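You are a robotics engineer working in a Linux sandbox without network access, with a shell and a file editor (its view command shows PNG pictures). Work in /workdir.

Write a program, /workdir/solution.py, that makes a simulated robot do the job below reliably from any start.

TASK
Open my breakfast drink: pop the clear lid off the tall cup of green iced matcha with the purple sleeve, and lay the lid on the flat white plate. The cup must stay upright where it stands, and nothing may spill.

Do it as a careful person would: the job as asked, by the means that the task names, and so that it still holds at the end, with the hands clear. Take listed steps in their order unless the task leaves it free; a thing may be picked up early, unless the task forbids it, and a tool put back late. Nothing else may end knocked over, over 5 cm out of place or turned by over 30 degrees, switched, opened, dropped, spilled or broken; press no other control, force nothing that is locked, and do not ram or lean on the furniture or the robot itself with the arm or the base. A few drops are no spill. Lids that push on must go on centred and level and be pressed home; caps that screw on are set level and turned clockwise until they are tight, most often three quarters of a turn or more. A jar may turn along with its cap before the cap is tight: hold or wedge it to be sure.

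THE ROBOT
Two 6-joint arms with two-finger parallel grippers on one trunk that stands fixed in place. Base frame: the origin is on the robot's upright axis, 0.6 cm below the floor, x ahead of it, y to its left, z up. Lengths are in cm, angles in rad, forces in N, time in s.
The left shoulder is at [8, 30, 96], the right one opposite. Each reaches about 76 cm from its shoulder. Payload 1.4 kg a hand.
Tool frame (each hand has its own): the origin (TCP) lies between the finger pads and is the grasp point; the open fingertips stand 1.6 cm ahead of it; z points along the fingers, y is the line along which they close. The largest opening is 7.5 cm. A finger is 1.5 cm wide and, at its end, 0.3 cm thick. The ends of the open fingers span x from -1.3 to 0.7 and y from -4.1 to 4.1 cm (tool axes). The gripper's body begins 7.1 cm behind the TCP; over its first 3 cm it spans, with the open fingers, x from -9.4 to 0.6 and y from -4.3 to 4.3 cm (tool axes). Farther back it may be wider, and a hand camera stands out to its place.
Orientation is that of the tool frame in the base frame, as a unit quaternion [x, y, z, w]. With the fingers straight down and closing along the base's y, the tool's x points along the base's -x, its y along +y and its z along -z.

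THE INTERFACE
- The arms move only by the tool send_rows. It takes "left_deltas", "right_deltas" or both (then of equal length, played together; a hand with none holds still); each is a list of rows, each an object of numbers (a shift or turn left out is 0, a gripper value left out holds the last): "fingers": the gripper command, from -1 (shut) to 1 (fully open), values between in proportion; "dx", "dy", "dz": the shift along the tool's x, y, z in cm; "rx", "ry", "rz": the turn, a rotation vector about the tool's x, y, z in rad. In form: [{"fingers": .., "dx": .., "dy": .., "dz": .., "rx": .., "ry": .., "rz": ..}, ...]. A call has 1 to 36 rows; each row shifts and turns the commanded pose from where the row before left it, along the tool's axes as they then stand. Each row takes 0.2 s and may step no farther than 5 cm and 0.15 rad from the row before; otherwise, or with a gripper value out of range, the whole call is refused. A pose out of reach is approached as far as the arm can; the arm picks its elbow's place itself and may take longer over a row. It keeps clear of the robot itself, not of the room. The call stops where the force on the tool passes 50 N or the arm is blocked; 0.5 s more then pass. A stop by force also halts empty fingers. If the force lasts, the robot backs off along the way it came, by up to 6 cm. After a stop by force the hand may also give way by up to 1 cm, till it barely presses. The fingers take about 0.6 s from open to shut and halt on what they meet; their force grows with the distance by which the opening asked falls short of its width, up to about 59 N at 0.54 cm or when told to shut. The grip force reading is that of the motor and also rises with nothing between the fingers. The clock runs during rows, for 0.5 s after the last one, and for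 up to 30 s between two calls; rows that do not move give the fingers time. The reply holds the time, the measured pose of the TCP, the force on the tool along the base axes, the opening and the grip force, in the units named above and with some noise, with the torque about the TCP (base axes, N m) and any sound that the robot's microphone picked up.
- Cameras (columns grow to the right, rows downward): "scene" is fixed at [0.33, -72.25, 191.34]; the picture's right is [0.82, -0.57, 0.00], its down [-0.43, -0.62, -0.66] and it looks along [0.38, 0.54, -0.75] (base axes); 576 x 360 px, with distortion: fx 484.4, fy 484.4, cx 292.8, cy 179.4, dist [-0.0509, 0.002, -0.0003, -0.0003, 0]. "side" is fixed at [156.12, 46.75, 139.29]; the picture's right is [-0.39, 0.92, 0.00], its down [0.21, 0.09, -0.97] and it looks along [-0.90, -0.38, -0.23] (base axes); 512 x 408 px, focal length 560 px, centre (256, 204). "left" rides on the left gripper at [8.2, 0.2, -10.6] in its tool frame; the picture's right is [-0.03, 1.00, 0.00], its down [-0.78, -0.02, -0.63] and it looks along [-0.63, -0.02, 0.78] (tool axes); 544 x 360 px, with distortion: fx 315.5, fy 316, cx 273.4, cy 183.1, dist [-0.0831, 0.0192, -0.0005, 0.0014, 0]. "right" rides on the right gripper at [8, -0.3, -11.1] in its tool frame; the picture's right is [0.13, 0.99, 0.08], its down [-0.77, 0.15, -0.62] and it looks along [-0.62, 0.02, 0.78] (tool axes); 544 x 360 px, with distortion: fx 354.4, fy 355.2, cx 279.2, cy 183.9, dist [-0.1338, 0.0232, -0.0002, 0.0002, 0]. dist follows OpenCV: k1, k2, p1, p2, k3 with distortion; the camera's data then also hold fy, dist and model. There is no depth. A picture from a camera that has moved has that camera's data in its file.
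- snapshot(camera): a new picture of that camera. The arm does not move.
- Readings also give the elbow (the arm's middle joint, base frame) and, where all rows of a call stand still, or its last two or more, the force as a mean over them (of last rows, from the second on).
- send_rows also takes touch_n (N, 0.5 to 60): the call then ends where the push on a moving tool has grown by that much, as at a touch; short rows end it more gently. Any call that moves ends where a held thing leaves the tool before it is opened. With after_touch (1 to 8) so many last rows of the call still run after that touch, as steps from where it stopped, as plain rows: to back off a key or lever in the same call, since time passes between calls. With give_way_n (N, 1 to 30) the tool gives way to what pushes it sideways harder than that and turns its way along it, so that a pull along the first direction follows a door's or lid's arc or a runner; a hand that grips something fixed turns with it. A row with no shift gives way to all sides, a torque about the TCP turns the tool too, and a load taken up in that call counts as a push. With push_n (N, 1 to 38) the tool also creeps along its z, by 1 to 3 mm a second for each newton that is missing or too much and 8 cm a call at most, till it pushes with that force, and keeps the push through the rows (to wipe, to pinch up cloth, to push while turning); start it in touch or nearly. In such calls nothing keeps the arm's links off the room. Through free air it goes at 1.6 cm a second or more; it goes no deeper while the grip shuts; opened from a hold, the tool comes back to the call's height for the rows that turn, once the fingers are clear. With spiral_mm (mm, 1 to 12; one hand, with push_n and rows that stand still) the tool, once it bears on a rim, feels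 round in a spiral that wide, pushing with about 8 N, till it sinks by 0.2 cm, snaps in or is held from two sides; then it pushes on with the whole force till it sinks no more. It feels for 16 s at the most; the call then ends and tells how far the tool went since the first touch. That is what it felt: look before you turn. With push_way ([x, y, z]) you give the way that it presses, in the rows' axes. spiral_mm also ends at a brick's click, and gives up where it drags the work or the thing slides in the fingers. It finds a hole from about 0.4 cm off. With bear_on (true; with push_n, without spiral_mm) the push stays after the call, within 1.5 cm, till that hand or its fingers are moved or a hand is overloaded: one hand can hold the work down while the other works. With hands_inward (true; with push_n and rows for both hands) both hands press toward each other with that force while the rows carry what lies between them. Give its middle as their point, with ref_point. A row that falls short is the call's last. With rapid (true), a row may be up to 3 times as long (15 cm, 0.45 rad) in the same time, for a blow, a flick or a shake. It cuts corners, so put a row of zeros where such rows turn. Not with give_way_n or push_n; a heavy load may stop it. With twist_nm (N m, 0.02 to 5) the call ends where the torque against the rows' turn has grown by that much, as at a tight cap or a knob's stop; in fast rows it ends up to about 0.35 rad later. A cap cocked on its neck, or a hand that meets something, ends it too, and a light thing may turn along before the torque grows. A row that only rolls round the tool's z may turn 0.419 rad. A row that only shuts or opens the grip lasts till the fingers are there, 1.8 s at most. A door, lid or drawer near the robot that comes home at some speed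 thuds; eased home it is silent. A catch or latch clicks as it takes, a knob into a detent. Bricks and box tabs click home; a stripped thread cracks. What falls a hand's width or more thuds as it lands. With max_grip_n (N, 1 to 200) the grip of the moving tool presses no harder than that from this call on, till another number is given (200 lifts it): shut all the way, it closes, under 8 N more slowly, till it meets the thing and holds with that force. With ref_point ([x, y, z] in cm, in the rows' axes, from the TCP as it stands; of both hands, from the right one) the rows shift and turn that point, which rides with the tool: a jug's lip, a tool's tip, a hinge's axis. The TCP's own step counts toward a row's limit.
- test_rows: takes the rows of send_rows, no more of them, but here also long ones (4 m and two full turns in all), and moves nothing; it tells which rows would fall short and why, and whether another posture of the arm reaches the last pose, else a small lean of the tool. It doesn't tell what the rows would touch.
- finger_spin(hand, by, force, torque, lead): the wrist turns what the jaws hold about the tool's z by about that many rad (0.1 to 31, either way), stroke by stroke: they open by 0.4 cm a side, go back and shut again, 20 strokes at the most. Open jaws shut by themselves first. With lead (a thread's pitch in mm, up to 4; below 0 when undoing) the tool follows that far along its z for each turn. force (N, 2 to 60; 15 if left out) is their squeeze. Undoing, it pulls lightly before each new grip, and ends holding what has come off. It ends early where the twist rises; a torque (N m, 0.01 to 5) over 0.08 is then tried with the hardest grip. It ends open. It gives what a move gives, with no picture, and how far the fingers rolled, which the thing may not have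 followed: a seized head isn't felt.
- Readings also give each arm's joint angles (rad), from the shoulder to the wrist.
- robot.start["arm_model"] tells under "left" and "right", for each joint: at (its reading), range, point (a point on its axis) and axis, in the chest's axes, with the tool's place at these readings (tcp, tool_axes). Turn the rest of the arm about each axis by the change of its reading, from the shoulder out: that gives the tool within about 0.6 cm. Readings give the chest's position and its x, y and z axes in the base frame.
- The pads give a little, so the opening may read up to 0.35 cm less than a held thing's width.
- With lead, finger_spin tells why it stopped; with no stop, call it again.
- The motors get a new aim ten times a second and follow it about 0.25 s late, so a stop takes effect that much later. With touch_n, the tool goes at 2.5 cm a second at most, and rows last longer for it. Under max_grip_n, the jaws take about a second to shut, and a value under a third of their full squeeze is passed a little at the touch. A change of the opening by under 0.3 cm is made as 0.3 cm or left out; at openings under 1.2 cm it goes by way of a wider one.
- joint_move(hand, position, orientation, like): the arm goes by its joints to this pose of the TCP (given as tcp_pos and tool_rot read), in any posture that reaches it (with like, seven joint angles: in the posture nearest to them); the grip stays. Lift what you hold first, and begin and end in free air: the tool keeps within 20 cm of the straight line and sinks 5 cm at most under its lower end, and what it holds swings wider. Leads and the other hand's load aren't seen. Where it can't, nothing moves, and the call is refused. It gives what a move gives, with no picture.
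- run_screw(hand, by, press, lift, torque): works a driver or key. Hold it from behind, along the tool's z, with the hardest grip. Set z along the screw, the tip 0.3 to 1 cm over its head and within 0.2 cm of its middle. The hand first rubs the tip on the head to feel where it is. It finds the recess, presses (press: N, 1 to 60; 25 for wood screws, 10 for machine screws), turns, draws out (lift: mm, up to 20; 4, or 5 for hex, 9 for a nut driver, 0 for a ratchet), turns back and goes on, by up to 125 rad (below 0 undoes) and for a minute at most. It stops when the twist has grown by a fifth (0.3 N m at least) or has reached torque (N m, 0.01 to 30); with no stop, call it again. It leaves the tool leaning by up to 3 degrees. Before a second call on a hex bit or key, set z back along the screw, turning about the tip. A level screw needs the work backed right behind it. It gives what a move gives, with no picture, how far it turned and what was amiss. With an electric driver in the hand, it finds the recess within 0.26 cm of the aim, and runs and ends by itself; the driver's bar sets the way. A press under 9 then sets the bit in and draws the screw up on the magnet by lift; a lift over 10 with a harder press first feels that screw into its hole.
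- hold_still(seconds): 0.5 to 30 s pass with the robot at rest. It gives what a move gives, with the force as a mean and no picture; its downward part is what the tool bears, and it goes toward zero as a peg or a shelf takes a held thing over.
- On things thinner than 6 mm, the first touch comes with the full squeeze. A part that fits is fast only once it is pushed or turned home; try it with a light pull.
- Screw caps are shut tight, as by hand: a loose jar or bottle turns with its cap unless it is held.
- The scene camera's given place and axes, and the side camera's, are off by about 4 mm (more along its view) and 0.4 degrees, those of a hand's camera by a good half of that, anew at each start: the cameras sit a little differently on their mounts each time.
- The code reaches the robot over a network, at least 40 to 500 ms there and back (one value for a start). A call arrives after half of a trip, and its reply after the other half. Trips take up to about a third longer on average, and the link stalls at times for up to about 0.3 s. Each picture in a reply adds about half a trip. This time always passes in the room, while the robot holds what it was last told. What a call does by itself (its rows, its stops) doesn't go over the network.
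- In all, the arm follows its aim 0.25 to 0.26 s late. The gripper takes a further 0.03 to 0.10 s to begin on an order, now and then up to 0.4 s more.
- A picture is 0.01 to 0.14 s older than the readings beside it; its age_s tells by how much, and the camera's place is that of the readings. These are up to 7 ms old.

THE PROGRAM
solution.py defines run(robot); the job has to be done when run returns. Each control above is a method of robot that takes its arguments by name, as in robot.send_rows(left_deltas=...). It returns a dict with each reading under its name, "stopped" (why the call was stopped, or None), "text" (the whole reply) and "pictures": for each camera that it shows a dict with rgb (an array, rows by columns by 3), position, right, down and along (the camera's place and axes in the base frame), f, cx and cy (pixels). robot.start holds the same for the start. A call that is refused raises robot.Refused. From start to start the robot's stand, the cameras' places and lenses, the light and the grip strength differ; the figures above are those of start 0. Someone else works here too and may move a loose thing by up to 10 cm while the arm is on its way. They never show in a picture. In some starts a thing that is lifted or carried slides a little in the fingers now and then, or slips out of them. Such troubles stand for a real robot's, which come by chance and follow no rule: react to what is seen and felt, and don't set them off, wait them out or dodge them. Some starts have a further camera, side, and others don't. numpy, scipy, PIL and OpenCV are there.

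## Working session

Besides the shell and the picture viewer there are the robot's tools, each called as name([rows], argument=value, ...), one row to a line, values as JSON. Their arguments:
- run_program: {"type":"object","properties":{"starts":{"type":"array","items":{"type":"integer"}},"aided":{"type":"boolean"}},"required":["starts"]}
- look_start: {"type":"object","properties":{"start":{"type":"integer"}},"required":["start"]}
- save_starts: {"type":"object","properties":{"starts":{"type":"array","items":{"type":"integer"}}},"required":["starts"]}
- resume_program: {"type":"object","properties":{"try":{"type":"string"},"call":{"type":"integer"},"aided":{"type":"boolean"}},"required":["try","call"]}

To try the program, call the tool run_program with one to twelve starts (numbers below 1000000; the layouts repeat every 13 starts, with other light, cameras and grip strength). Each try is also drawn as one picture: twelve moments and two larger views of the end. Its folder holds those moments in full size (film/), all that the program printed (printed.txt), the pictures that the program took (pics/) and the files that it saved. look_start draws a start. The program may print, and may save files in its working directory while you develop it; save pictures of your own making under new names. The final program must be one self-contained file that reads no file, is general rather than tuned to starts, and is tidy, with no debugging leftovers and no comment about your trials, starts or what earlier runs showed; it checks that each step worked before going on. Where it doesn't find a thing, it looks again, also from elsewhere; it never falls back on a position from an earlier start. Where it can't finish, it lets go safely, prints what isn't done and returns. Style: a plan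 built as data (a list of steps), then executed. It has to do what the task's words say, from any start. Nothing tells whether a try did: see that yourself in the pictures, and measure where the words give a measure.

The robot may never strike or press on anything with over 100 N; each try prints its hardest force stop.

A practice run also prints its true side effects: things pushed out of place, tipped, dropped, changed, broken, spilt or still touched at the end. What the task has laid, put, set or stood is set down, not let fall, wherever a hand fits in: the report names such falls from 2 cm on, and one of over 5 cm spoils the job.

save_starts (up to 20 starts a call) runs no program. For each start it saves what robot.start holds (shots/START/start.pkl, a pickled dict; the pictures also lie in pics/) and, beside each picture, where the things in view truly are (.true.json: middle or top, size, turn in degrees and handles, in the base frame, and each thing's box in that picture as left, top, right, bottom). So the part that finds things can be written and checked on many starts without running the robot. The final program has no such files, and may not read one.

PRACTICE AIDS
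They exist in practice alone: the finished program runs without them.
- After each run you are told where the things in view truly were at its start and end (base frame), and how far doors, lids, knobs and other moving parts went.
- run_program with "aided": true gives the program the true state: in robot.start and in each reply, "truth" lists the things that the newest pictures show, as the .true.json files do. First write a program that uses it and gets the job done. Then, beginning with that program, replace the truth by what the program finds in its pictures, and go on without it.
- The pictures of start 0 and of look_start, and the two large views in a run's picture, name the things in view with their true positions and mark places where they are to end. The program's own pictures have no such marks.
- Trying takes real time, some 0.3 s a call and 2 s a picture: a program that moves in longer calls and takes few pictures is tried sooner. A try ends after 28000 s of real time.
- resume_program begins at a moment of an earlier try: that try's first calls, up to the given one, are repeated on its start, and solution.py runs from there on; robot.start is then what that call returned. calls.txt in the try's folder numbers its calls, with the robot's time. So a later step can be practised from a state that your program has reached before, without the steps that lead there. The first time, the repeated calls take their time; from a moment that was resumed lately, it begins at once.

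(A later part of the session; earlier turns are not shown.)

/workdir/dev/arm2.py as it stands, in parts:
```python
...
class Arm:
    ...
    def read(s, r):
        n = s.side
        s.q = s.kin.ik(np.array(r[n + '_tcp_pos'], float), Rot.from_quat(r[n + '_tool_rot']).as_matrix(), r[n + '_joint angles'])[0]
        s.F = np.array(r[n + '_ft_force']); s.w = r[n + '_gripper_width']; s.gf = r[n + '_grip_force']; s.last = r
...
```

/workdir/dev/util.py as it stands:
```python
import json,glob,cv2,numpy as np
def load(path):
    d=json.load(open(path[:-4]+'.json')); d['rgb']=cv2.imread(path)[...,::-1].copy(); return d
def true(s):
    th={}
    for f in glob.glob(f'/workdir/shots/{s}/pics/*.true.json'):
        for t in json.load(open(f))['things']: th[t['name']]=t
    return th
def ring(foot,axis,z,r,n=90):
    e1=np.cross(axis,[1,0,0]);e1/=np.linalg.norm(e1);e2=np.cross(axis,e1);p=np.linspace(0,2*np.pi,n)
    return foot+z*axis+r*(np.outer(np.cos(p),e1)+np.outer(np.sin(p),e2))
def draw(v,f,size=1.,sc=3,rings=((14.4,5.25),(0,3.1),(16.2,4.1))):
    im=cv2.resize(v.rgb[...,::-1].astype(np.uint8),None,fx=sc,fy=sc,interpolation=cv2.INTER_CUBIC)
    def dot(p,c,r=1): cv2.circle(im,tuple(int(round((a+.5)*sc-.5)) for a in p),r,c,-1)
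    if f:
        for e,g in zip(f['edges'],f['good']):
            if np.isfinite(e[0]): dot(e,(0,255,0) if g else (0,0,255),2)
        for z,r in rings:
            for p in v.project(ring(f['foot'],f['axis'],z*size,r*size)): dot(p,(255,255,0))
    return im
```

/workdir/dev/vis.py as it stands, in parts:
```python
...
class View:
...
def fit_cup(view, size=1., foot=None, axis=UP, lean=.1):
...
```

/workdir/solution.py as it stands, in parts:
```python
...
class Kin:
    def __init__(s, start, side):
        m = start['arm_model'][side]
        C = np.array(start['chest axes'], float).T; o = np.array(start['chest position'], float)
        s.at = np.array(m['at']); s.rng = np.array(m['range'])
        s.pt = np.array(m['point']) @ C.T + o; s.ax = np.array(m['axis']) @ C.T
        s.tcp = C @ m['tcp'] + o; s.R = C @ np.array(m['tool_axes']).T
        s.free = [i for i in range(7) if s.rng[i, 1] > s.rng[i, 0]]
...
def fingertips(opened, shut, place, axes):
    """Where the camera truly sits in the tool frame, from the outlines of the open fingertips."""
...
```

```bash
cd /workdir/dev; cat > t12.py <<'E'
from lib import *
exec(open('vis.py').read())
from util import *
ims=[]
for n in ('022','039','044','047'):
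    v=View(load(f'../runs/008_start13/pics/{n}_left.png')); f=fit_cup(v,1.0)
    print(n,f['foot'],np.degrees(f['axis'][:2]),f['seen'],f['rms'])
    v.rgb=255*(v.rgb/255)**.6
    ims.append(draw(v,f)[:700,:960])
cv2.imwrite('../v/a.png',np.vstack([np.hstack(ims[:2]),np.hstack(ims[2:])]))
E
python3 t12.py
```

```text
022 [ 62.72 -18.24  93.01] [-0.76  1.35] [0.96 1.   0.83 0.54] 0.07874711349021683
039 [ 62.89 -18.55  92.26] [ 2.76 -3.95] [0.62 0.17 0.75 0.62] 0.30272019699863695
044 [ 62.62 -18.54  92.37] [ 2.32 -3.59] [0.58 0.42 0.67 1.  ] 0.2901021953226762
047 [ 62.61 -18.54  92.84] [0.06 0.09] [0.79 0.08 0.92 0.96] 0.13334279787849582
```

View /workdir/v/a.png

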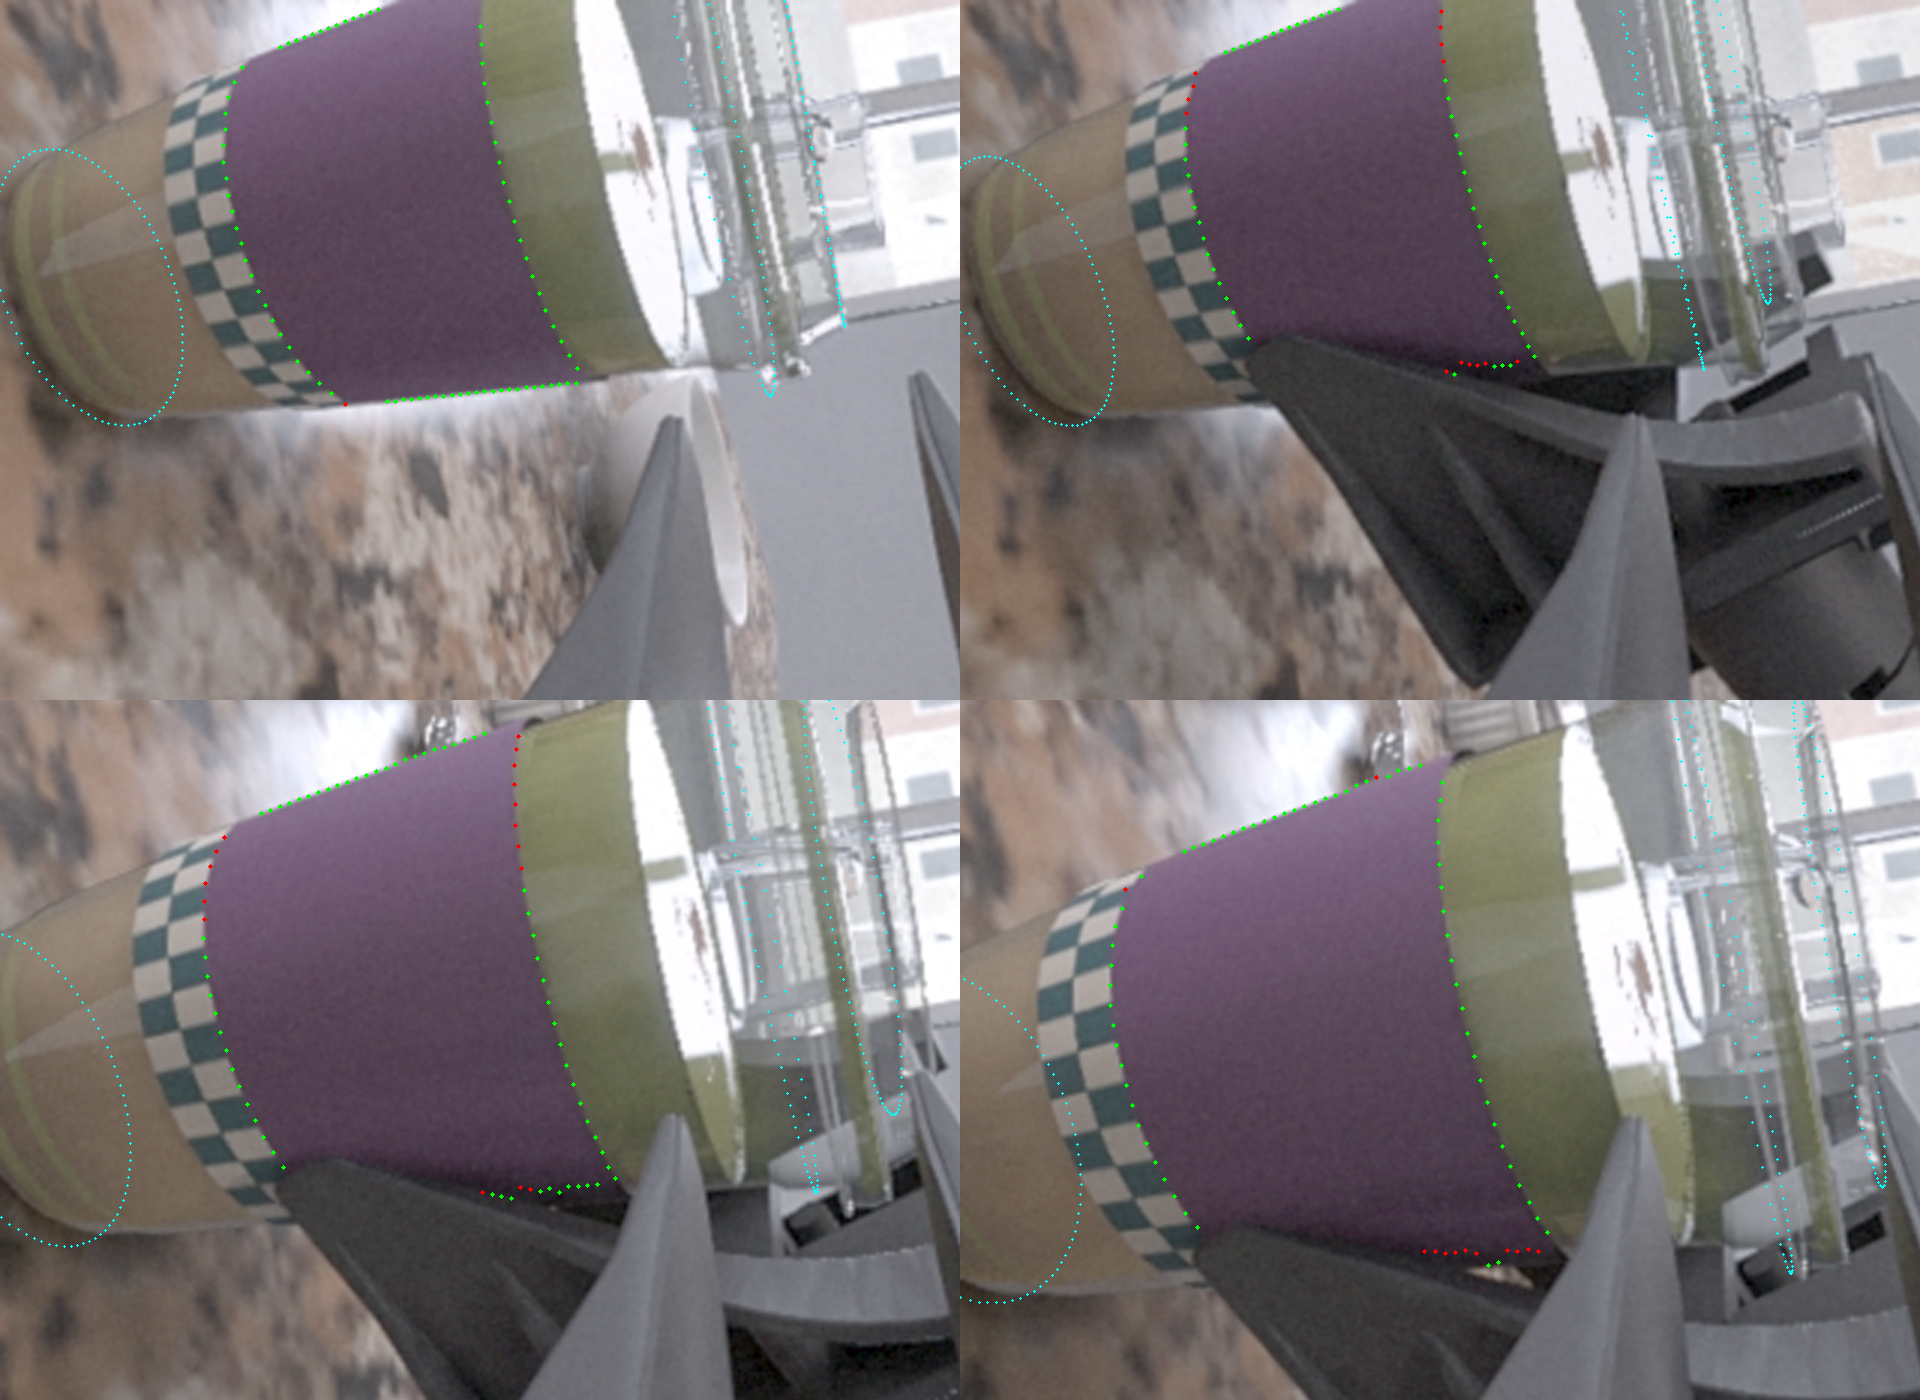

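```bash
mkdir -p /workdir/src; cd /workdir/src; cat > a_head.py <<'E'
"""Pop the lid off the iced matcha and lay it on the flat white plate.

The right hand holds the cup down by its narrow foot. The left hand pinches the
lid's rim, peels it off and lays it down. Lengths are in cm, angles in rad.
"""
from collections import namedtuple

import cv2
import numpy as np
from scipy.optimize import least_squares
from scipy.spatial.transform import Rotation

UP = np.array([0., 0., 1.])
QUARTER = np.pi / 2

# Shape of the things: (height over the cup's foot, radius).
SLEEVE = np.array([[5.605, 3.742], [10.853, 4.266]])
SLEEVE_MIDDLE = SLEEVE[:, 0].mean()
RIM_HEIGHT, WALL_RADIUS, LID_RADIUS = 14.85, 4.68, 5.25
PLATE_HEIGHT, PLATE_RADII = 2., (8.6, 12.)

# The hand and the arm.
FINGERTIP = np.array([.5, 4.15, 1.6])
JOINT_STIFFNESS = np.array([80., 80., 80., 10., 10., 10.]) * 100  # N cm per rad
JOINT_PLAY = np.array([.01, .01, .01, .06, .06, .06])


class Trouble(Exception):
    """A step did not work; `back_to` is the step from which it may be tried again."""

    def __init__(self, what, back_to=None):
        super().__init__(what)
        self.back_to = back_to


def unit(v):
    return np.asarray(v, float) / np.linalg.norm(v)


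def heading(yaw):
    return np.array([np.cos(yaw), np.sin(yaw), 0.])


def bearing(v):
    return np.arctan2(v[1], v[0])


def tool_axes(yaw, pitch, roll=0.):
    """Fingers toward `yaw`, pitched down. With no roll the camera hangs below them."""
    z = heading(yaw) * np.cos(pitch) - UP * np.sin(pitch)
    y = heading(yaw + QUARTER)
    return np.column_stack([np.cross(y, z), y, z]) @ Rotation.from_rotvec(roll * UP).as_matrix()


def turn_between(a, b):
    """The rotation vector, in base axes, that takes axes `a` to axes `b`."""
    return Rotation.from_matrix(b @ a.T).as_rotvec()


E
cat > b_vision.py <<'E'
# ---------------------------------------------------------------- seeing

class View:
    """A picture together with the place and the lens of its camera."""

    def __init__(self, picture):
        self.rgb = np.asarray(picture['rgb']).astype(np.float32)
        self.place = np.array(picture['position'], float)
        u, _, vt = np.linalg.svd(np.column_stack([picture[k] for k in ('right', 'down', 'along')]))
        self.axes = u @ vt
        self.lens = np.array([[picture['f'], 0, picture['cx']],
                              [0, picture.get('fy', picture['f']), picture['cy']], [0, 0, 1.]])
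        self.dist = np.array(picture.get('dist', np.zeros(5)), float)

    def project(self, points):
        c = (points - self.place) @ self.axes
        depth = np.maximum(c[..., 2], 1e-3)
        x, y = c[..., 0] / depth, c[..., 1] / depth
        k1, k2, p1, p2, k3 = self.dist
        r2 = np.minimum(x * x + y * y, 2.)
        gain = 1 + r2 * (k1 + r2 * (k2 + r2 * k3))
        u = x * gain + 2 * p1 * x * y + p2 * (r2 + 2 * x * x)
        v = y * gain + 2 * p2 * x * y + p1 * (r2 + 2 * y * y)
        return np.stack([u, v], -1) * self.lens.diagonal()[:2] + self.lens[:2, 2]

    def rays(self, pixels):
        flat = cv2.undistortPoints(np.asarray(pixels, float).reshape(-1, 1, 2), self.lens, self.dist)
        rays = np.column_stack([flat[:, 0], np.ones(len(flat))]) @ self.axes.T
        return rays / np.linalg.norm(rays, axis=1, keepdims=True)

    def sample(self, pixels, image=None):
        pixels = pixels.astype(np.float32)
        return cv2.remap(self.rgb if image is None else image, pixels[..., 0], pixels[..., 1],
                         cv2.INTER_LINEAR, borderMode=cv2.BORDER_REPLICATE)

    def inside(self, pixels, margin=3):
        limit = np.array(self.rgb.shape[1::-1]) - 1 - margin
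        return ((pixels >= margin) & (pixels <= limit)).all(-1)


def largest_patch(mask):
    count, labels, stats, _ = cv2.connectedComponentsWithStats(mask.astype(np.uint8))
    return labels == 1 + stats[1:, cv2.CC_STAT_AREA].argmax() if count > 1 else labels > 0


def camera_seat(opened, shut, place, axes):
    """Where a hand's camera truly sits in the tool frame, from the outline of the open fingertips."""
    across, along = np.arange(-2, 2, .02), np.arange(-1, 3.2, .02)
    tips = []
    for sign in (-1, 1):
        y, z = np.meshgrid(sign * (FINGERTIP[1] + across), along)
        grid = np.stack([np.full_like(y, FINGERTIP[0]), y, z], -1)
        pixels = opened.project(opened.place + (grid - place) @ axes @ opened.axes.T)
        ratio = (opened.sample(pixels).mean(2) + 2) / (shut.sample(pixels).mean(2) + 2)
        ratio = cv2.GaussianBlur(ratio, (0, 0), 1)
        backdrop, dark = np.median(ratio[along > 2.4]), np.percentile(ratio, 3)
        finger = largest_patch(ratio < (backdrop + dark) / 2)
        end = np.flatnonzero(finger.sum(1) >= 6).max(initial=0)
        if dark > .7 * backdrop or end < 50:
            return None
        outer = across[::-1][finger[end - 50:end - 10, ::-1].argmax(1)].mean()
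        tips.append([FINGERTIP[0], sign * (FINGERTIP[1] + outer), along[end]])
    scale = 2 * FINGERTIP[1] / (tips[1][1] - tips[0][1])
    seat = FINGERTIP * [1, 0, 1] + scale * (place - np.mean(tips, 0))
    return seat if np.linalg.norm(seat - place) < 1.5 else None


CupFit = namedtuple('CupFit', 'middle axis seen')


def purpleness(rgb):
    log = np.log(rgb + 8.)
    return np.minimum(log[..., 0], log[..., 2]) - log[..., 1]


def sleeve_outline(view, middle, axis, count=24):
    """Pixels and outward normals along the sleeve's lower, right, upper and left border."""
    (z0, r0), (z1, r1) = SLEEVE - [SLEEVE_MIDDLE, 0]
    height = (view.place - middle) @ axis
    toward = view.place - middle - height * axis
    front, right = unit(toward), np.cross(axis, unit(toward))
    limit = np.arccos(np.clip((r0 + (r1 - r0) * (height - z0) / (z1 - z0)) / np.linalg.norm(toward), -.9, .9))

    def pixels(angle, level):
        round_about = np.outer(np.cos(angle), front) + np.outer(np.sin(angle), right)
        return view.project(middle + np.outer(z0 + (z1 - z0) * level, axis)
                            + (r0 + (r1 - r0) * level)[:, None] * round_about)

    arc = np.arcsin(np.linspace(-.93, .93, count) * np.sin(limit))
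    rise, one = np.linspace(.1, .9, count), np.ones(count)
    angle, level = np.r_[arc, limit * one, -arc, -limit * one], np.r_[0 * one, rise, one, 1 - rise]
    outline = pixels(angle, level)
    way = pixels(angle + np.repeat([.01, 0, -.01, 0], count), level + np.repeat([0, .01, 0, -.01], count)) - outline
    return outline, way[:, ::-1] * [-1, 1] / (np.linalg.norm(way, axis=1, keepdims=True) + 1e-12)


def sleeve_edges(view, outline, normals, reach, purple):
    """Where the purple ends in a clear edge along each normal; NaN where it doesn't."""
    steps = np.arange(-reach - 4, reach + 4.01, .25)
    lines = outline[:, None] + steps[None, :, None] * normals[:, None]
    profiles = np.mean([view.sample(lines + k * normals[:, None, ::-1] * [1, -1]) for k in (-1, 0, 1)], 0)
    ends = np.cumsum(np.clip(purpleness(profiles) / purple - .5, -.5, .5), axis=1).argmax(1)
    found = np.full(len(outline), np.nan)
    for i, (profile, j) in enumerate(zip(profiles, ends)):
        if not (14 <= j < len(steps) - 14 and view.inside(lines[i, j])):
            continue
        inner = profile[j - 13:j - 7].mean(0)
        change = profile[j + 8:j + 14].mean(0) - inner
        if np.linalg.norm(change) > 12:
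            mix = np.clip((profile[j - 10:j + 11] - inner) @ change / (change @ change), 0, 1)
            found[i] = steps[j + 10] + .125 - .25 * mix.sum()
    return outline + found[:, None] * normals


def fit_cup(view, middle=None, lean=.01, borders=(1, 1, 1, 1)):
    """The cup's pose from the outline of its purple sleeve, or None. `lean` is the tilt to allow for."""
    tint = purpleness(cv2.GaussianBlur(view.rgb, (0, 0), 1))
    mask = ((tint > .13) & (view.rgb.max(2) > 14)).astype(np.uint8)
    mask = cv2.morphologyEx(mask, cv2.MORPH_OPEN, np.ones((3, 3)))
    mask = largest_patch(cv2.morphologyEx(mask, cv2.MORPH_CLOSE, np.ones((5, 5))))
    if mask.sum() < 50:
        return None
    purple, focal, width = np.percentile(tint[mask], 70), view.lens[0, 0], SLEEVE[:, 1].sum()
    if middle is None:
        rays = view.rays(np.argwhere(mask)[:, ::-1])
        ray = unit(rays.mean(0))
        spread = np.ptp(np.percentile(rays @ unit(np.cross(ray, UP)), [1, 99])) + 2 / focal
        middle = view.place + ray * (width / spread - 3) + 3 * heading(bearing(ray))
    pose = np.r_[middle, 0, 0]
    span = focal * width / np.linalg.norm(middle - view.place)

    def outline_of(pose):
        return sleeve_outline(view, pose[:3], unit([*pose[3:], 1]))

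    for reach, tolerance in ((.25 * span, 3), (.15 * span, 1.5), (4, .6), (3, .4)):
        outline, normals = outline_of(pose)
        edges = sleeve_edges(view, outline, normals, max(3, round(reach)), purple)
        used = np.isfinite(edges[:, 0]) & np.repeat(borders, len(edges) // 4).astype(bool)
        if used.sum() < 20:
            return None

        def misses(pose):
            return np.where(used, ((outline_of(pose)[0] - edges) * normals).sum(1), 0)

        pose = least_squares(lambda pose: np.r_[misses(pose), pose[3:] * .3 / lean], pose,
                             loss='cauchy', f_scale=tolerance, x_scale=[1, 1, 1, .1, .1]).x
    seen = (used & (np.abs(misses(pose)) < 1)).reshape(4, -1).mean(1)
    if seen.sum() < 1.8 or np.sort(seen)[1] < .3:
        return None
    return CupFit(pose[:3], unit([*pose[3:], 1]), seen)


E
cat > d_arm.py <<'E'
# ---------------------------------------------------------------- moving

class Chain:
    """Kinematics of one arm in the base frame."""

    def __init__(self, start, side):
        model = start['arm_model'][side]
        chest, origin = np.array(start['chest axes'], float), np.array(start['chest position'], float)
        limits = np.array(model['range'], float)
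        self.free = limits[:, 1] > limits[:, 0]
        self.low, self.high = limits[self.free].T
        self.rest = np.array(model['at'])[self.free]
        self.points = np.array(model['point'])[self.free] @ chest + origin
        self.hinges = np.array(model['axis'])[self.free] @ chest
        self.tcp, self.axes = model['tcp'] @ chest + origin, (model['tool_axes'] @ chest).T

    def forward(self, joints):
        """The tool's place and axes, and each joint's point and axis."""
        turn, shift, points, hinges = np.eye(3), np.zeros(3), [], []
        for point, hinge, angle in zip(self.points, self.hinges, joints - self.rest):
            points.append(turn @ point + shift)
            hinges.append(turn @ hinge)
            turn = turn @ cv2.Rodrigues(unit(hinge) * angle)[0]
            shift = points[-1] - turn @ point
        return turn @ self.tcp + shift, turn @ self.axes, np.array(points), np.array(hinges)

    def inverse(self, place, axes, joints):
        """Joint angles for a pose, and by how much they miss it."""
        for _ in range(80):
            at, turned, points, hinges = self.forward(joints)
            miss = np.r_[place - at, 20 * turn_between(turned, axes)]
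            if np.linalg.norm(miss) < .01:
                break
            slope = np.vstack([np.cross(hinges, at - points).T, 20 * hinges.T])
            step = np.linalg.solve(slope.T @ slope + .5 * np.eye(len(joints)), slope.T @ miss)
            joints = np.clip(joints + step * .3 / max(.3, np.abs(step).max()), self.low, self.high)
        return joints, np.linalg.norm(miss)


class Arm:
    """One soft arm. Its poses are the readings corrected by what its own camera has shown."""

    def __init__(self, robot, side):
        self.robot, self.side = robot, side
        self.chain = Chain(robot.start, side)
        self.shoulder = self.chain.points[0]
        self.offsets = np.zeros(len(self.chain.rest))
        self.cup = None  # the middle of the cup's foot, as this arm sees it
        self.read(robot.start)
        self.command = self.joints
        view = View(robot.start['pictures'][side])
        place, axes = self.pose()
        self.camera_place, self.camera_axes = (view.place - place) @ axes, axes.T @ view.axes

    def read(self, reply):
        place, turn, angles, self.width = (
            reply[f'{self.side}_{key}'] for key in ('tcp_pos', 'tool_rot', 'joint angles', 'gripper_width'))
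        self.joints, _ = self.chain.inverse(place, Rotation.from_quat(turn).as_matrix(),
                                            np.array(angles)[self.chain.free])

    def pose(self):
        return self.chain.forward(self.joints + self.offsets)[:2]

    def reaches(self, place, axes):
        return self.chain.inverse(place, axes, self.joints + self.offsets)[1] < .1

    def solve(self, place, axes):
        joints, miss = self.chain.inverse(place, axes, self.joints + self.offsets)
        if miss > 1:
            raise Trouble(f'the {self.side} arm cannot reach')
        return joints - self.offsets

    def rows(self, path, opening=None):
        """The rows that take the command along a path of joint angles."""
        rows = []
        for joints in path:
            (here, axes), (there, turned) = (self.chain.forward(q)[:2] for q in (self.command, joints))
            values = np.r_[(there - here) @ axes, turn_between(axes, turned) @ axes]
            rows.append(dict(zip(('dx', 'dy', 'dz', 'rx', 'ry', 'rz'), values.tolist())))
            if opening is not None:
                rows[-1]['fingers'] = float(opening / 3.75 - 1)
            self.command = joints
        return rows

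    def send(self, path, opening=None, **options):
        for first in range(0, len(path), 36):
            play({self: self.rows(path[first:first + 36], opening)}, **options)

    def fingers(self, opening, **options):
        self.send([self.command], opening, **options)

    def swing(self, place, axes, opening=None, step=3.):
        """Go to a pose in free air by the shortest way of the joints."""
        goal = self.solve(place, axes)
        poses = [self.chain.forward(q) for q in np.linspace(self.command, goal, 11)]
        pace = max(max(np.linalg.norm(b[0] - a[0]) / step, np.linalg.norm(turn_between(a[1], b[1])) / .13)
                   for a, b in zip(poses, poses[1:]))
        self.send(np.linspace(self.command, goal, int(10 * pace) + 2)[1:], opening)

    def line(self, place, axes, opening=None, step=1., settle=0):
        """Go straight to a pose, then make up for sag and friction `settle` times at most."""
        here, turned = self.pose()
        turn, lead = turn_between(turned, axes), self.command - self.joints
        count = int(max(np.linalg.norm(place - here) / step, np.linalg.norm(turn) / .1)) + 1
        path = [self.solve(here + (place - here) * part, Rotation.from_rotvec(turn * part).as_matrix() @ turned)
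                for part in np.arange(1, count + 1) / count]
        self.send([joints + lead for joints in path], opening)
        for _ in range(settle):
            if np.linalg.norm(place - self.pose()[0]) > .1:
                self.send([self.command + np.clip(path[-1] - self.joints, -.02, .02)])

    def shift(self, by, **options):
        place, axes = self.pose()
        self.line(place + by, axes, **options)

    def strain(self, force, point):
        """How far the command must lead the soft joints for the hand to push with `force` at `point`."""
        _, _, points, hinges = self.chain.forward(self.joints + self.offsets)
        return np.cross(hinges, point - points) @ force / JOINT_STIFFNESS

    def view(self):
        view = snapshot(self.robot, self.side)
        place, axes = self.pose()
        view.place, view.axes = place + axes @ self.camera_place, axes @ self.camera_axes
        return view

    def viewpoint(self, target, distance, *angles):
        """The pose that has `target` in the camera's picture, a little beyond the fingers."""
        axes = tool_axes(*angles)
        return target - axes @ (distance * self.camera_axes @ unit([0, -.12, 1]) + self.camera_place), axes


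def snapshot(robot, camera):
    return View(robot.snapshot(camera=camera)['pictures'][camera])


def play(moves, **options):
    """Play the rows of one arm or of both; returns the reply's text."""
    robot = next(iter(moves)).robot
    reply = robot.send_rows(**{f'{arm.side}_deltas': rows for arm, rows in moves.items()}, **options)
    fault = reply['stopped'] or ('out of reach' in reply['text'] and 'a pose was out of reach')
    for arm in moves:
        arm.read(reply)
        if fault:
            arm.command = arm.joints
    if fault:
        raise Trouble(fault)
    return reply['text']


def facing(base, back, height, yaw, pitch, roll):
    """The pose that points at the upright line through `base` from `back` before it."""
    return base + UP * height - back * heading(yaw), tool_axes(yaw, pitch, roll)


E
cat > z_debug.py <<'E'


# ---- debug
import pickle, sys
np.set_printoptions(precision=2, suppress=True, linewidth=200)
LOG = []
_out = open('dbg.txt', 'w')
def dbg(*a): print(*a, file=_out, flush=True)
TRUE = {}
def _note(r):
    T = {t['name']: t for t in r.get('truth', [])}; TRUE.update(T)
    return ' '.join(f"{n}{T[k]['centre']}t{T[k]['tilt']}" for n, k in (('cup', 'iced matcha cup'), ('lid', 'sip lid'), ('pl', 'side plate')) if k in T).replace(', ', ',')
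def _where():
    f = sys._getframe(); names = []
    while f:
        if type(f.f_locals.get('self')).__name__ == 'Job' or f.f_code.co_name == 'run': names.append(f.f_code.co_name)
        f = f.f_back
    return '/'.join(n for n in names[::-1] if n != 'run')
def _dump(): pickle.dump(LOG, open('log.pkl', 'wb'))
_read = Arm.read
def _r(self, reply):
    _read(self, reply)
    if not hasattr(self, 'command'): _note(reply); return
    p, R = self.pose(); cp = self.chain.forward(self.command + self.offsets)[0]
    ex = [l for l in reply['text'].split('\n') if not l.startswith(('left_', 'right_', 'time', 'chest')) and 'joints allow' not in l]
    dbg(f"{reply['time']:.1f} {self.side[0]} {_where()} p{p} e{p - cp} pit{-np.degrees(np.arcsin(R[2, 2])):.0f} F{np.round(reply[self.side + '_ft_force'])} w{self.width} g{reply[self.side + '_grip_force']}", ex or '')
    LOG.append(dict(kind='move', side=self.side, where=_where(), q=self.joints, cq=self.command, r={k: v for k, v in reply.items() if k != 'pictures'}))
Arm.read = _r
def snapshot(robot, camera):
    r = robot.snapshot(camera=camera); v = View(r['pictures'][camera]); v.cam = camera
    dbg('  pic', sum(e['kind'] == 'pic' for e in LOG), camera, _where(), _note(r))
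    LOG.append(dict(kind='pic', cam=camera, where=_where(), truth=r.get('truth'), place=v.place, axes=v.axes)); _dump()
    return v
_view = Arm.view
def _v(self):
    v = _view(self); LOG[-1].update(place=v.place, axes=v.axes, q=self.joints, offs=self.offsets, cup=self.cup, cp=self.camera_place, ca=self.camera_axes, width=self.width); _dump()
    return v
Arm.view = _v
_fit = fit_cup
def fit_cup(view, *a, **k):
    f = _fit(view, *a, **k)
    dbg('     cup', f and f"{f.middle - SLEEVE_MIDDLE * UP} lean{np.degrees(f.axis[:2]).round(1)} seen{f.seen.round(1)}")
    return f
E
cat > e_exp.py <<'E'
class Job:
    def __init__(self, robot):
        self.robot = robot
        self.left, self.right = Arm(robot, 'left'), Arm(robot, 'right')
    def rest(self, arm): return np.r_[40, 1.08 * arm.shoulder[1], 120], tool_axes(0, .1)
    def raise_arms(self):
        for arm in (self.left, self.right):
            arm.shift(UP * max(0, 99 - arm.pose()[0][2]), step=4)
            arm.swing(*self.rest(arm), opening=0)
            shut = arm.view(); arm.fingers(7.5)
            seat = camera_seat(arm.view(), shut, arm.camera_place, arm.camera_axes)
            dbg('seat', seat, arm.camera_place)
            if seat is not None: arm.camera_place = seat
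    def find_cup(self):
        fits = [fit_cup(snapshot(self.robot, c), lean=.002) for c in ('scene', 'side') if c in self.robot.start['pictures']]
        fits = [f for f in fits if f] or [fit_cup(View(self.robot.start['pictures']['scene']), lean=.002)]
        self.cup = np.mean([f.middle for f in fits], 0) - SLEEVE_MIDDLE * UP
        self.b = bearing(self.cup - self.left.shoulder) - .1; self.a = self.b + 1.5
    def sight(self, arm, yaw, views):
        looks = []; arm.cup = self.cup
        for distance, pitch, roll in views:
            arm.swing(*arm.viewpoint(arm.cup + SLEEVE_MIDDLE * UP, distance, yaw, pitch, roll))
            fit = fit_cup(arm.view(), lean=.1)
            if not fit: continue
            place, axes = arm.pose()
            looks.append((arm.joints, (fit.middle - place) @ axes, fit.axis @ axes))
            def misses(x):
                out = [x[:6] / JOINT_PLAY]
                for joints, middle, axis in looks:
                    place, axes = arm.chain.forward(joints + x[:6])[:2]
                    out += [(place + axes @ middle - x[6:]) / .25, (axes @ axis)[:2] / .01]
                return np.concatenate(out)
            s = least_squares(misses, np.r_[arm.offsets, fit.middle], loss='soft_l1', f_scale=2)
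            arm.offsets = s.x[:6]; arm.cup = s.x[6:] - SLEEVE_MIDDLE * UP
            dbg('     offs', np.degrees(arm.offsets).round(1), 'res', np.abs(s.fun).max().round(1), arm.cup)
    def track(self, arm, **k):
        v = arm.view(); f = fit_cup(v, arm.cup + SLEEVE_MIDDLE * UP, **k) or fit_cup(v, **k)
        if f:
            new = f.middle - SLEEVE_MIDDLE * UP
            if np.linalg.norm(new - arm.cup) > 1: print('cup moved', arm.side, new - arm.cup)
            arm.cup = new
        else: print('no fit', arm.side)
    def survey(self):
        L = self.left; T = TRUE
        self.plate = L.cup + (np.array(T['side plate']['centre']) - T['iced matcha cup']['centre']) * [1, 1, 0]
        self.c = bearing(self.plate - L.shoulder)
        L.swing(*facing(self.plate, 12, 24, self.c - .1, .9, QUARTER), opening=0); L.view()
        L.swing(*facing(L.cup, 18, 22, self.b, .3, QUARTER), opening=3)
    def hold(self):
        R = self.right; a = self.a; ph = np.radians(22)
        R.swing(*facing(R.cup, 9, 8, a, ph, 0)); self.track(R)
        R.line(*facing(R.cup, 5.5, 5.7, a, ph, 0), settle=3); self.track(R)
        R.line(*facing(R.cup, 3.5, 5.7, a, ph, 0), step=.5, settle=3)
        R.line(*facing(R.cup, 2.25, 5.7, a, ph, 0), step=.4, settle=1)
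        R.fingers(0, max_grip_n=GRIP)
        print('size', TRUE['iced matcha cup']['size'], 'hold', R.width)
    def pinch(self):
        L = self.left; b = self.b; k = dict(borders=(1, 0, 1, 1))
        self.track(L, **k)
        L.swing(*facing(L.cup, 11, RIM_HEIGHT, b, 0, QUARTER))
        L.line(*facing(L.cup, 8, RIM_HEIGHT, b, 0, QUARTER), settle=2); self.track(L, **k)
        L.line(*facing(L.cup, 1.6 + WALL_RADIUS - .25, RIM_HEIGHT, b, 0, QUARTER), step=.5, settle=2); self.track(L, **k)
        L.fingers(1.6); L.fingers(0, max_grip_n=45); self.track(L, **k)
        print('pinch', L.width)
    def pop(self):
        L, R = self.left, self.right; b = self.b
        dl = L.strain(UP, L.cup - 5 * heading(b)); dr = R.strain(-UP, R.cup - 3 * heading(b))
        self.easy = R.command; z0 = L.pose()[0][2]; rise = []
        R.send([R.command + dr])
        for i in range(30):
            t = play({L: L.rows([L.command + dl * k * .5 for k in (1, 2)]), R: R.rows([R.command + dr * k * .4 for k in (1, 2)])})
            rise.append(L.pose()[0][2] - z0)
            if rise[-1] > 2.5: break
        print('pull', i + 1, 'pop' in t, L.width, np.round(rise[-4:], 1))
        R.send(np.linspace(R.command, self.easy, i // 2 + 3)[1:])
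        L.view(); print('lid', TRUE['sip lid']['centre'], TRUE['sip lid']['tilt'])
        if L.width < .2 or 'pop' not in t: raise Trouble('lost')
    def lay(self):
        L, R = self.left, self.right; c = self.c
        L.swing(*facing(self.plate, 12, 18, c - .1, .6, QUARTER), step=2); L.view()
        L.swing(*facing(self.plate, 6.3, 9, c, .28, QUARTER), step=2); L.view()
        for h in (6, 5, 4, 3.3):
            L.line(*facing(self.plate, 6.3, h, c, .28, QUARTER), step=.5, settle=1); snapshot(self.robot, 'side')
        print('laid', L.width, TRUE['sip lid']['foot_top_z'], TRUE['sip lid']['tilt'], TRUE['side plate']['foot_top_z'])
        L.view()
        L.fingers(2); snapshot(self.robot, 'side')
        L.shift(-3 * L.pose()[1][:, 2], step=.5); snapshot(self.robot, 'side')
        L.shift(8 * UP)
        L.swing(*facing(self.plate, 12, 24, c - .1, .9, QUARTER), opening=0); L.view()
    def release(self):
        R = self.right
        R.fingers(7.5); R.shift(-3 * heading(self.a), step=.5); R.shift(-6 * heading(self.a) + 5 * UP); R.view()
GRIP = 30
def run(robot):
    j = Job(robot)
    try:
        j.raise_arms(); j.find_cup()
        j.sight(j.left, j.b, [(34, .5, -QUARTER), (30, .9, 0), (28, .4, QUARTER)]); j.survey()
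        j.sight(j.right, j.a - .2, [(34, .5, -QUARTER), (30, .5, QUARTER), (28, .8, 0)])
        j.hold(); j.pinch(); j.pop(); j.lay(); j.release()
    except Trouble as t: print('Trouble', t)
    _dump()
E
cat a_head.py b_vision.py d_arm.py e_exp.py z_debug.py > ../solution.py; cd /tmp; python3 - <<'E'
import sys; sys.path[:0]=['/workdir','/workdir/dev']
from solution import *
from util import *
import time
for n in ('022','039','044','047'):
    t=time.time();f=fit_cup(View(load(f'/workdir/runs/008_start13/pics/{n}_left.png')),lean=.1); print(f,time.time()-t)
for n in ('025','027','030','034','073'):
    print(fit_cup(View(load(f'/workdir/runs/008_start13/pics/{n}_right.png')),lean=.1))
for s in range(20):
    d=pickle.load(open(f'/workdir/shots/{s}/start.pkl','rb')); T=true(s)['iced matcha cup']
    o=[]
    for c in ('scene','side'):
        f=fit_cup(View(d['pictures'][c]),lean=.002); o.append(f and (f.middle-SLEEVE_MIDDLE*UP-[*T['centre'][:2],T['foot_top_z'][0]]).round(1))
    print(s,*o)
class Rb: start=d
A=Arm(Rb,'left'); print(A.pose(),d['left_tcp_pos'])
E
```

```text
CupFit(middle=array([ 62.61, -18.04, 101.24]), axis=array([-0.01,  0.02,  1.  ]), seen=array([0.96, 1.  , 0.83, 0.54])) 0.08214664459228516
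CupFit(middle=array([ 62.84, -18.38, 101.04]), axis=array([ 0., -0.,  1.]), seen=array([0.75, 0.  , 0.83, 0.54])) 0.08725428581237793
CupFit(middle=array([ 62.62, -18.46, 101.11]), axis=array([0.  , 0.01, 1.  ]), seen=array([0.75, 0.  , 0.92, 1.  ])) 0.09178304672241211
CupFit(middle=array([ 62.58, -18.45, 101.14]), axis=array([-0.  ,  0.01,  1.  ]), seen=array([0.75, 0.04, 0.92, 1.  ])) 0.08371543884277344
CupFit(middle=array([ 63.65, -17.96,  97.27]), axis=array([ 0.1 , -0.01,  0.99]), seen=array([1.  , 0.92, 0.88, 0.75]))
CupFit(middle=array([ 62.26, -18.24,  97.5 ]), axis=array([0.1 , 0.  , 0.99]), seen=array([1.  , 0.96, 0.88, 0.83]))
CupFit(middle=array([ 64.1 , -18.21,  97.66]), axis=array([ 0.03, -0.03,  1.  ]), seen=array([0.67, 1.  , 0.58, 0.67]))
CupFit(middle=array([ 64.34, -18.04,  97.9 ]), axis=array([ 0.05, -0.04,  1.  ]), seen=array([0.38, 1.  , 0.67, 1.  ]))
None
0 None [ 0.9 -0.1 -0.2]
1 None [0.7 0.5 0.2]
2 [ 1.1 -0.3 -1.4] [-1.2 -0.7 -0.9]
3 None [1.3 1.4 0.7]
4 None [-1.2 -1.4  1.1]
5 [-1.8 -0.3  1.3] [-1.5 -1.2  1.3]
6 [ 0.9  0.9 -0.3] [-0.6 -0.9 -0.2]
7 [ 0.7  0.6 -1.4] [-1.8 -1.5 -1.6]
8 [ 0.7  0.2 -0.1] [-0.1  1.1  0.8]
9 None [3.5 1.7 1.4]
10 None [1.4 0.8 1.4]
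11 [-0.3  0.6  0.2] [ 1.2  0.2 -0.1]
12 [-2.6 -0.6  2.3] [1.7 0.8 1.1]
13 [ 0.8  0.6 -1.3] [-0.3  0.2  0. ]
14 [ 0.3  1.6 -1.1] [-0.8 -0.6 -0.2]
15 None [-1.1 -0.7 -0.2]
16 [ 0.1 -1.1  1.2] [1.9 1.3 1. ]
17 [ 0.  -2.1  1.1] [-0.9 -1.   0.2]
18 [-1.8 -1.   0.9] [1.5 0.8 1. ]
19 [ 1.1 -2.5 -2.2] [ 0.1 -0.1  0.2]
(array([ 23.84,  46.15, 103.42]), array([[-1.  , -0.  ,  0.01],
       [-0.  ,  1.  ,  0.  ],
       [-0.01,  0.  , -1.  ]])) [23.84, 46.15, 103.42]
```

```bash
cd /tmp; python3 - <<'E'
import sys; sys.path[:0]=['/workdir/dev']
src=open('/workdir/solution.py').read().replace("if seen.sum() < 1.8 or np.sort(seen)[1] < .3:","if 0:")
exec(src)
from util import *
ims=[]
for s in (0,1,3,4,9,10,15,2):
    d=pickle.load(open(f'/workdir/shots/{s}/start.pkl','rb')); T=true(s)['iced matcha cup']
    v=View(d['pictures']['scene']);f=fit_cup(v,lean=.002); print(s,f and ((f.middle-SLEEVE_MIDDLE*UP-[*T['centre'][:2],T['foot_top_z'][0]]).round(1),f.seen))
    c=v.project(np.array(T['centre'])); ims.append(cv2.resize(cv2.getRectSubPix(v.rgb[...,::-1].astype(np.uint8),(70,80),tuple(c)),None,fx=3,fy=3))
cv2.imwrite('/workdir/v/a.png',np.hstack(ims))
E
```

```text
0 (array([-1.5, -0.6,  0.9]), array([1.  , 0.29, 0.71, 0.21]))
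1 (array([-0.4, -0.1,  1. ]), array([1.  , 0.12, 0.67, 0.08]))
3 (array([-1. ,  0.8,  0.3]), array([1.  , 0.12, 0.62, 0.12]))
4 (array([-2.6, -1.1,  3.5]), array([1.  , 0.29, 0.71, 0.21]))
9 (array([-2. , -1.5,  2.3]), array([1.  , 0.04, 0.62, 0.  ]))
10 (array([-1.2,  0.3,  1.3]), array([1.  , 0.17, 0.62, 0.04]))
15 (array([ 1.6, -3.8, -4.1]), array([0.92, 0.17, 0.67, 0.25]))
2 (array([ 1.1, -0.3, -1.4]), array([1.  , 0.46, 0.71, 0.38]))
```

View /workdir/v/a.png

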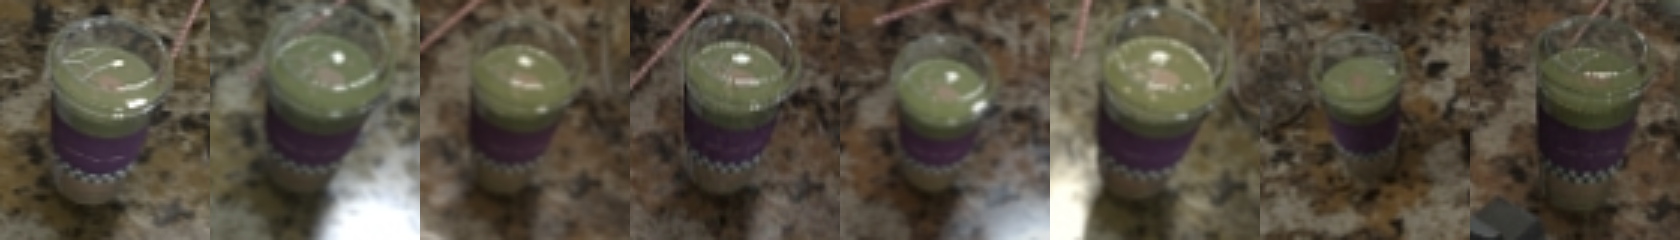

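run_program(starts=[13,2], aided=true)

```text
start 13: the program ran to its end; ended at 15 s after 12 calls; force stops 0; side effects: none; picture: runs/009_start13/film.png
truly, at the start (base frame, cm): iced matcha cup middle [62.8, -18.2, 99.5], turned 86.0 degrees; cutlery drawer middle [57.8, -13.4, 74.7], slid to 0.0 (shut 0.0, open 38.0); side plate middle [57.5, 7.2, 92.9], turned 86.0 degrees; towel drawer middle [61.7, 43.5, 74.7], slid to 0.0 (shut 0.0, open 38.0); sip lid middle [62.8, -18.2, 107.3], turned 86.0 degrees
truly, at the end (base frame, cm): iced matcha cup middle [62.8, -18.2, 99.5], turned 86.0 degrees; sip lid middle [62.8, -18.2, 107.3], turned 86.0 degrees; side plate middle [57.5, 7.2, 92.9], turned 86.0 degrees; pudding lid middle [70.6, -43.8, 99.3], turned 101.0 degrees; cereal bowl middle [59.8, -58.4, 95.6], turned 82.0 degrees; chia pudding cup middle [70.6, -43.8, 95.7], turned 101.0 degrees
truly, parts that move: cutlery drawer slides from 0 (shut) to 380 (open) mm: 0 at the start, 0 to 0 on the way, 0 at the end; towel drawer slides from 0 (shut) to 380 (open) mm: 0 at the start, 0 to 0 on the way, 0 at the end
Trouble the left arm cannot reach

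start 2: the program ran to its end; ended at 16 s after 12 calls; force stops 0; side effects: none; picture: runs/009_start2/film.png
truly, at the start (base frame, cm): iced matcha cup middle [64.5, -21.2, 97.9], turned 84.0 degrees; fork middle [51.9, -32.6, 72.1], turned 174.0 degrees; fork middle [52.3, -28.7, 72.1], turned 174.0 degrees; fork middle [52.8, -24.8, 72.1], turned 174.0 degrees; cutlery tray middle [53.4, -18.9, 72.4], turned 84.0 degrees; towel drawer middle [66.0, 39.4, 73.5], slid to 0.0 (shut 0.0, open 37.3); spoon middle [54.2, -11.6, 71.9], turned 174.0 degrees; side plate middle [60.4, 4.0, 91.4], turned 84.0 degrees; cutlery drawer middle [56.4, -15.8, 73.5], slid to 3.39 (shut 0.0, open 37.3); spoon middle [54.8, -6.3, 71.9], turned 174.0 degrees; sip lid middle [64.5, -21.2, 105.5], turned 84.0 degrees; white rose middle [83.2, 18.8, 93.3], turned 50.0 degrees; white rose middle [82.2, 25.9, 92.1], turned 96.0 degrees; chia pudding cup middle [71.0, -46.6, 94.1], turned 99.0 degrees; pudding lid middle [71.0, -46.6, 97.7], turned 99.0 degrees
truly, at the end (base frame, cm): iced matcha cup middle [64.5, -21.2, 97.9], turned 84.0 degrees; sip lid middle [64.5, -21.2, 105.5], turned 84.0 degrees; pudding lid middle [71.0, -46.6, 97.7], turned 99.0 degrees; side plate middle [60.4, 4.0, 91.4], turned 84.0 degrees
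truly, parts that move: towel drawer slides from 0 (shut) to 373 (open) mm: 0 at the start, 0 to 0 on the way, 0 at the end; cutlery drawer slides from 0 (shut) to 373 (open) mm: 33.9 at the start, 33.9 to 33.9 on the way, 33.9 at the end
Trouble the left arm cannot reach
```

```bash
cd /tmp; cat > /workdir/dev/t13.py <<'E'
import sys; sys.path[:0]=['/workdir/dev']
exec(open('/workdir/solution.py').read())
d=pickle.load(open(f'/workdir/shots/13/start.pkl','rb'))
class Rb: start=d
j=Job(Rb)
cups=[(56,-17),(64.5,-21),(67,-3),(58,-12),(60,0),(50,-15),(54,6),(72,-26),(58,-29)]
for arm in (j.left,j.right):
    arm.joints=arm.solve(*j.rest(arm))
    for dy in ((0,) if arm is j.left else (1.1,1.5)):
      for D,p,r in [(D,p,r) for r in (-QUARTER,QUARTER,0) for p in ((.4,.6) if r else (.9,1.1)) for D in (28,33)]:
        o=[]
        for c in cups:
            c=np.r_[c,92.]; b=bearing(c-j.left.shoulder)-.1
            P,R=arm.viewpoint(c+SLEEVE_MIDDLE*UP,D,b+dy,p,r)
            q,e=arm.chain.inverse(P,R,arm.joints); m=np.minimum(q-arm.chain.low,arm.chain.high-q)
            o.append(f'{m.min():.1f}j{m.argmin()+1}' if m.min()<.25 else '  -  ')
        print(arm.side[0],dy,D,p,round(r,1),'h',round(P[2]-92),'d',round(np.linalg.norm((P-c)[:2])),*o)
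E
python3 /workdir/dev/t13.py
```

```text
l 0 28 0.4 -1.6 h 14 d 13   -     -     -     -     -     -     -     -     -  
l 0 33 0.4 -1.6 h 15 d 18   -     -     -     -     -     -     -   0.2j3   -  
l 0 28 0.6 -1.6 h 16 d 12   -   0.1j3   -     -     -     -     -   0.1j3   -  
l 0 33 0.6 -1.6 h 18 d 17   -     -     -     -     -     -     -   0.1j3   -  
l 0 28 0.4 1.6 h 12 d 14   -     -     -     -     -     -     -   0.1j3   -  
l 0 33 0.4 1.6 h 14 d 18   -     -     -     -     -     -     -   0.0j3   -  
l 0 28 0.6 1.6 h 14 d 13   -   0.1j3   -     -     -     -     -     -   0.1j3
l 0 33 0.6 1.6 h 17 d 17   -     -     -     -     -     -   0.2j6   -   0.2j3
l 0 28 0.9 0 h 13 d 13 0.2j3 0.1j3 0.0j3   -     -     -     -   0.1j3   -  
l 0 33 0.9 0 h 14 d 18   -   0.1j3   -     -     -     -     -   0.0j3 0.2j3
l 0 28 1.1 0 h 15 d 12 0.0j3 0.0j3 0.2j4 0.1j4 0.1j4 0.0j4   -   0.0j3 0.1j3
l 0 33 1.1 0 h 18 d 17 0.1j4   -   0.1j4 0.1j4 0.0j4 0.0j3 0.2j4   -   0.0j3
r 1.1 28 0.4 -1.6 h 12 d 14   -     -     -     -     -     -     -     -     -  
r 1.1 33 0.4 -1.6 h 14 d 19   -     -     -     -     -     -     -     -     -  
r 1.1 28 0.6 -1.6 h 15 d 13   -     -     -     -     -     -     -     -     -  
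r 1.1 33 0.6 -1.6 h 17 d 18   -     -     -     -     -     -     -   0.2j6   -  
r 1.1 28 0.4 1.6 h 15 d 13   -     -     -     -     -     -     -     -     -  
r 1.1 33 0.4 1.6 h 17 d 18   -     -     -     -     -     -     -     -     -  
r 1.1 28 0.6 1.6 h 18 d 11   -     -     -     -     -     -     -     -     -  
r 1.1 33 0.6 1.6 h 20 d 16   -     -     -     -     -     -     -     -     -  
r 1.1 28 0.9 0 h 17 d 12   -     -     -     -     -     -     -   0.2j4   -  
r 1.1 33 0.9 0 h 19 d 17   -     -   0.1j4   -     -     -     -   0.1j4   -  
r 1.1 28 1.1 0 h 19 d 10 0.0j4 0.1j4 0.1j4 0.0j4 0.1j4 0.1j4 0.2j4 0.1j4 0.0j4
r 1.1 33 1.1 0 h 22 d 14 0.0j4 0.1j4 0.1j4 0.0j4 0.1j4 0.0j4 0.1j4 0.1j4 0.0j4
r 1.5 28 0.4 -1.6 h 12 d 14 0.1j6 0.0j6 0.1j6 0.1j6 0.2j6 0.2j6   -   0.0j6 0.0j6
r 1.5 33 0.4 -1.6 h 14 d 19 0.0j6 0.0j6 0.0j6 0.0j6 0.1j6 0.0j6 0.2j6 0.0j6 0.0j6
r 1.5 28 0.6 -1.6 h 15 d 13 0.0j6 0.0j6 0.0j6 0.0j6 0.1j6 0.1j6 0.2j6 0.0j6 0.0j6
r 1.5 33 0.6 -1.6 h 17 d 18 0.0j6 0.0j6 0.0j6 0.0j6 0.0j6 0.0j6 0.1j6 0.0j6 0.0j6
r 1.5 28 0.4 1.6 h 15 d 13   -     -     -     -     -     -     -     -     -  
r 1.5 33 0.4 1.6 h 17 d 18   -     -     -     -     -     -     -     -     -  
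r 1.5 28 0.6 1.6 h 18 d 11   -     -     -     -     -     -     -     -     -  
r 1.5 33 0.6 1.6 h 20 d 16   -     -     -     -     -     -     -     -     -  
r 1.5 28 0.9 0 h 17 d 12   -   0.2j4 0.2j4   -   0.2j4   -     -   0.2j4   -  
r 1.5 33 0.9 0 h 19 d 17   -   0.1j4 0.1j4   -   0.2j4   -     -   0.1j4 0.2j4
r 1.5 28 1.1 0 h 19 d 10 0.0j4 0.1j4 0.1j4 0.0j4 0.1j4 0.1j4 0.1j4 0.1j4 0.0j4
r 1.5 33 1.1 0 h 22 d 14 0.0j4 0.1j4 0.1j4 0.0j4 0.1j4 0.0j4 0.1j4 0.1j4 0.0j4
```

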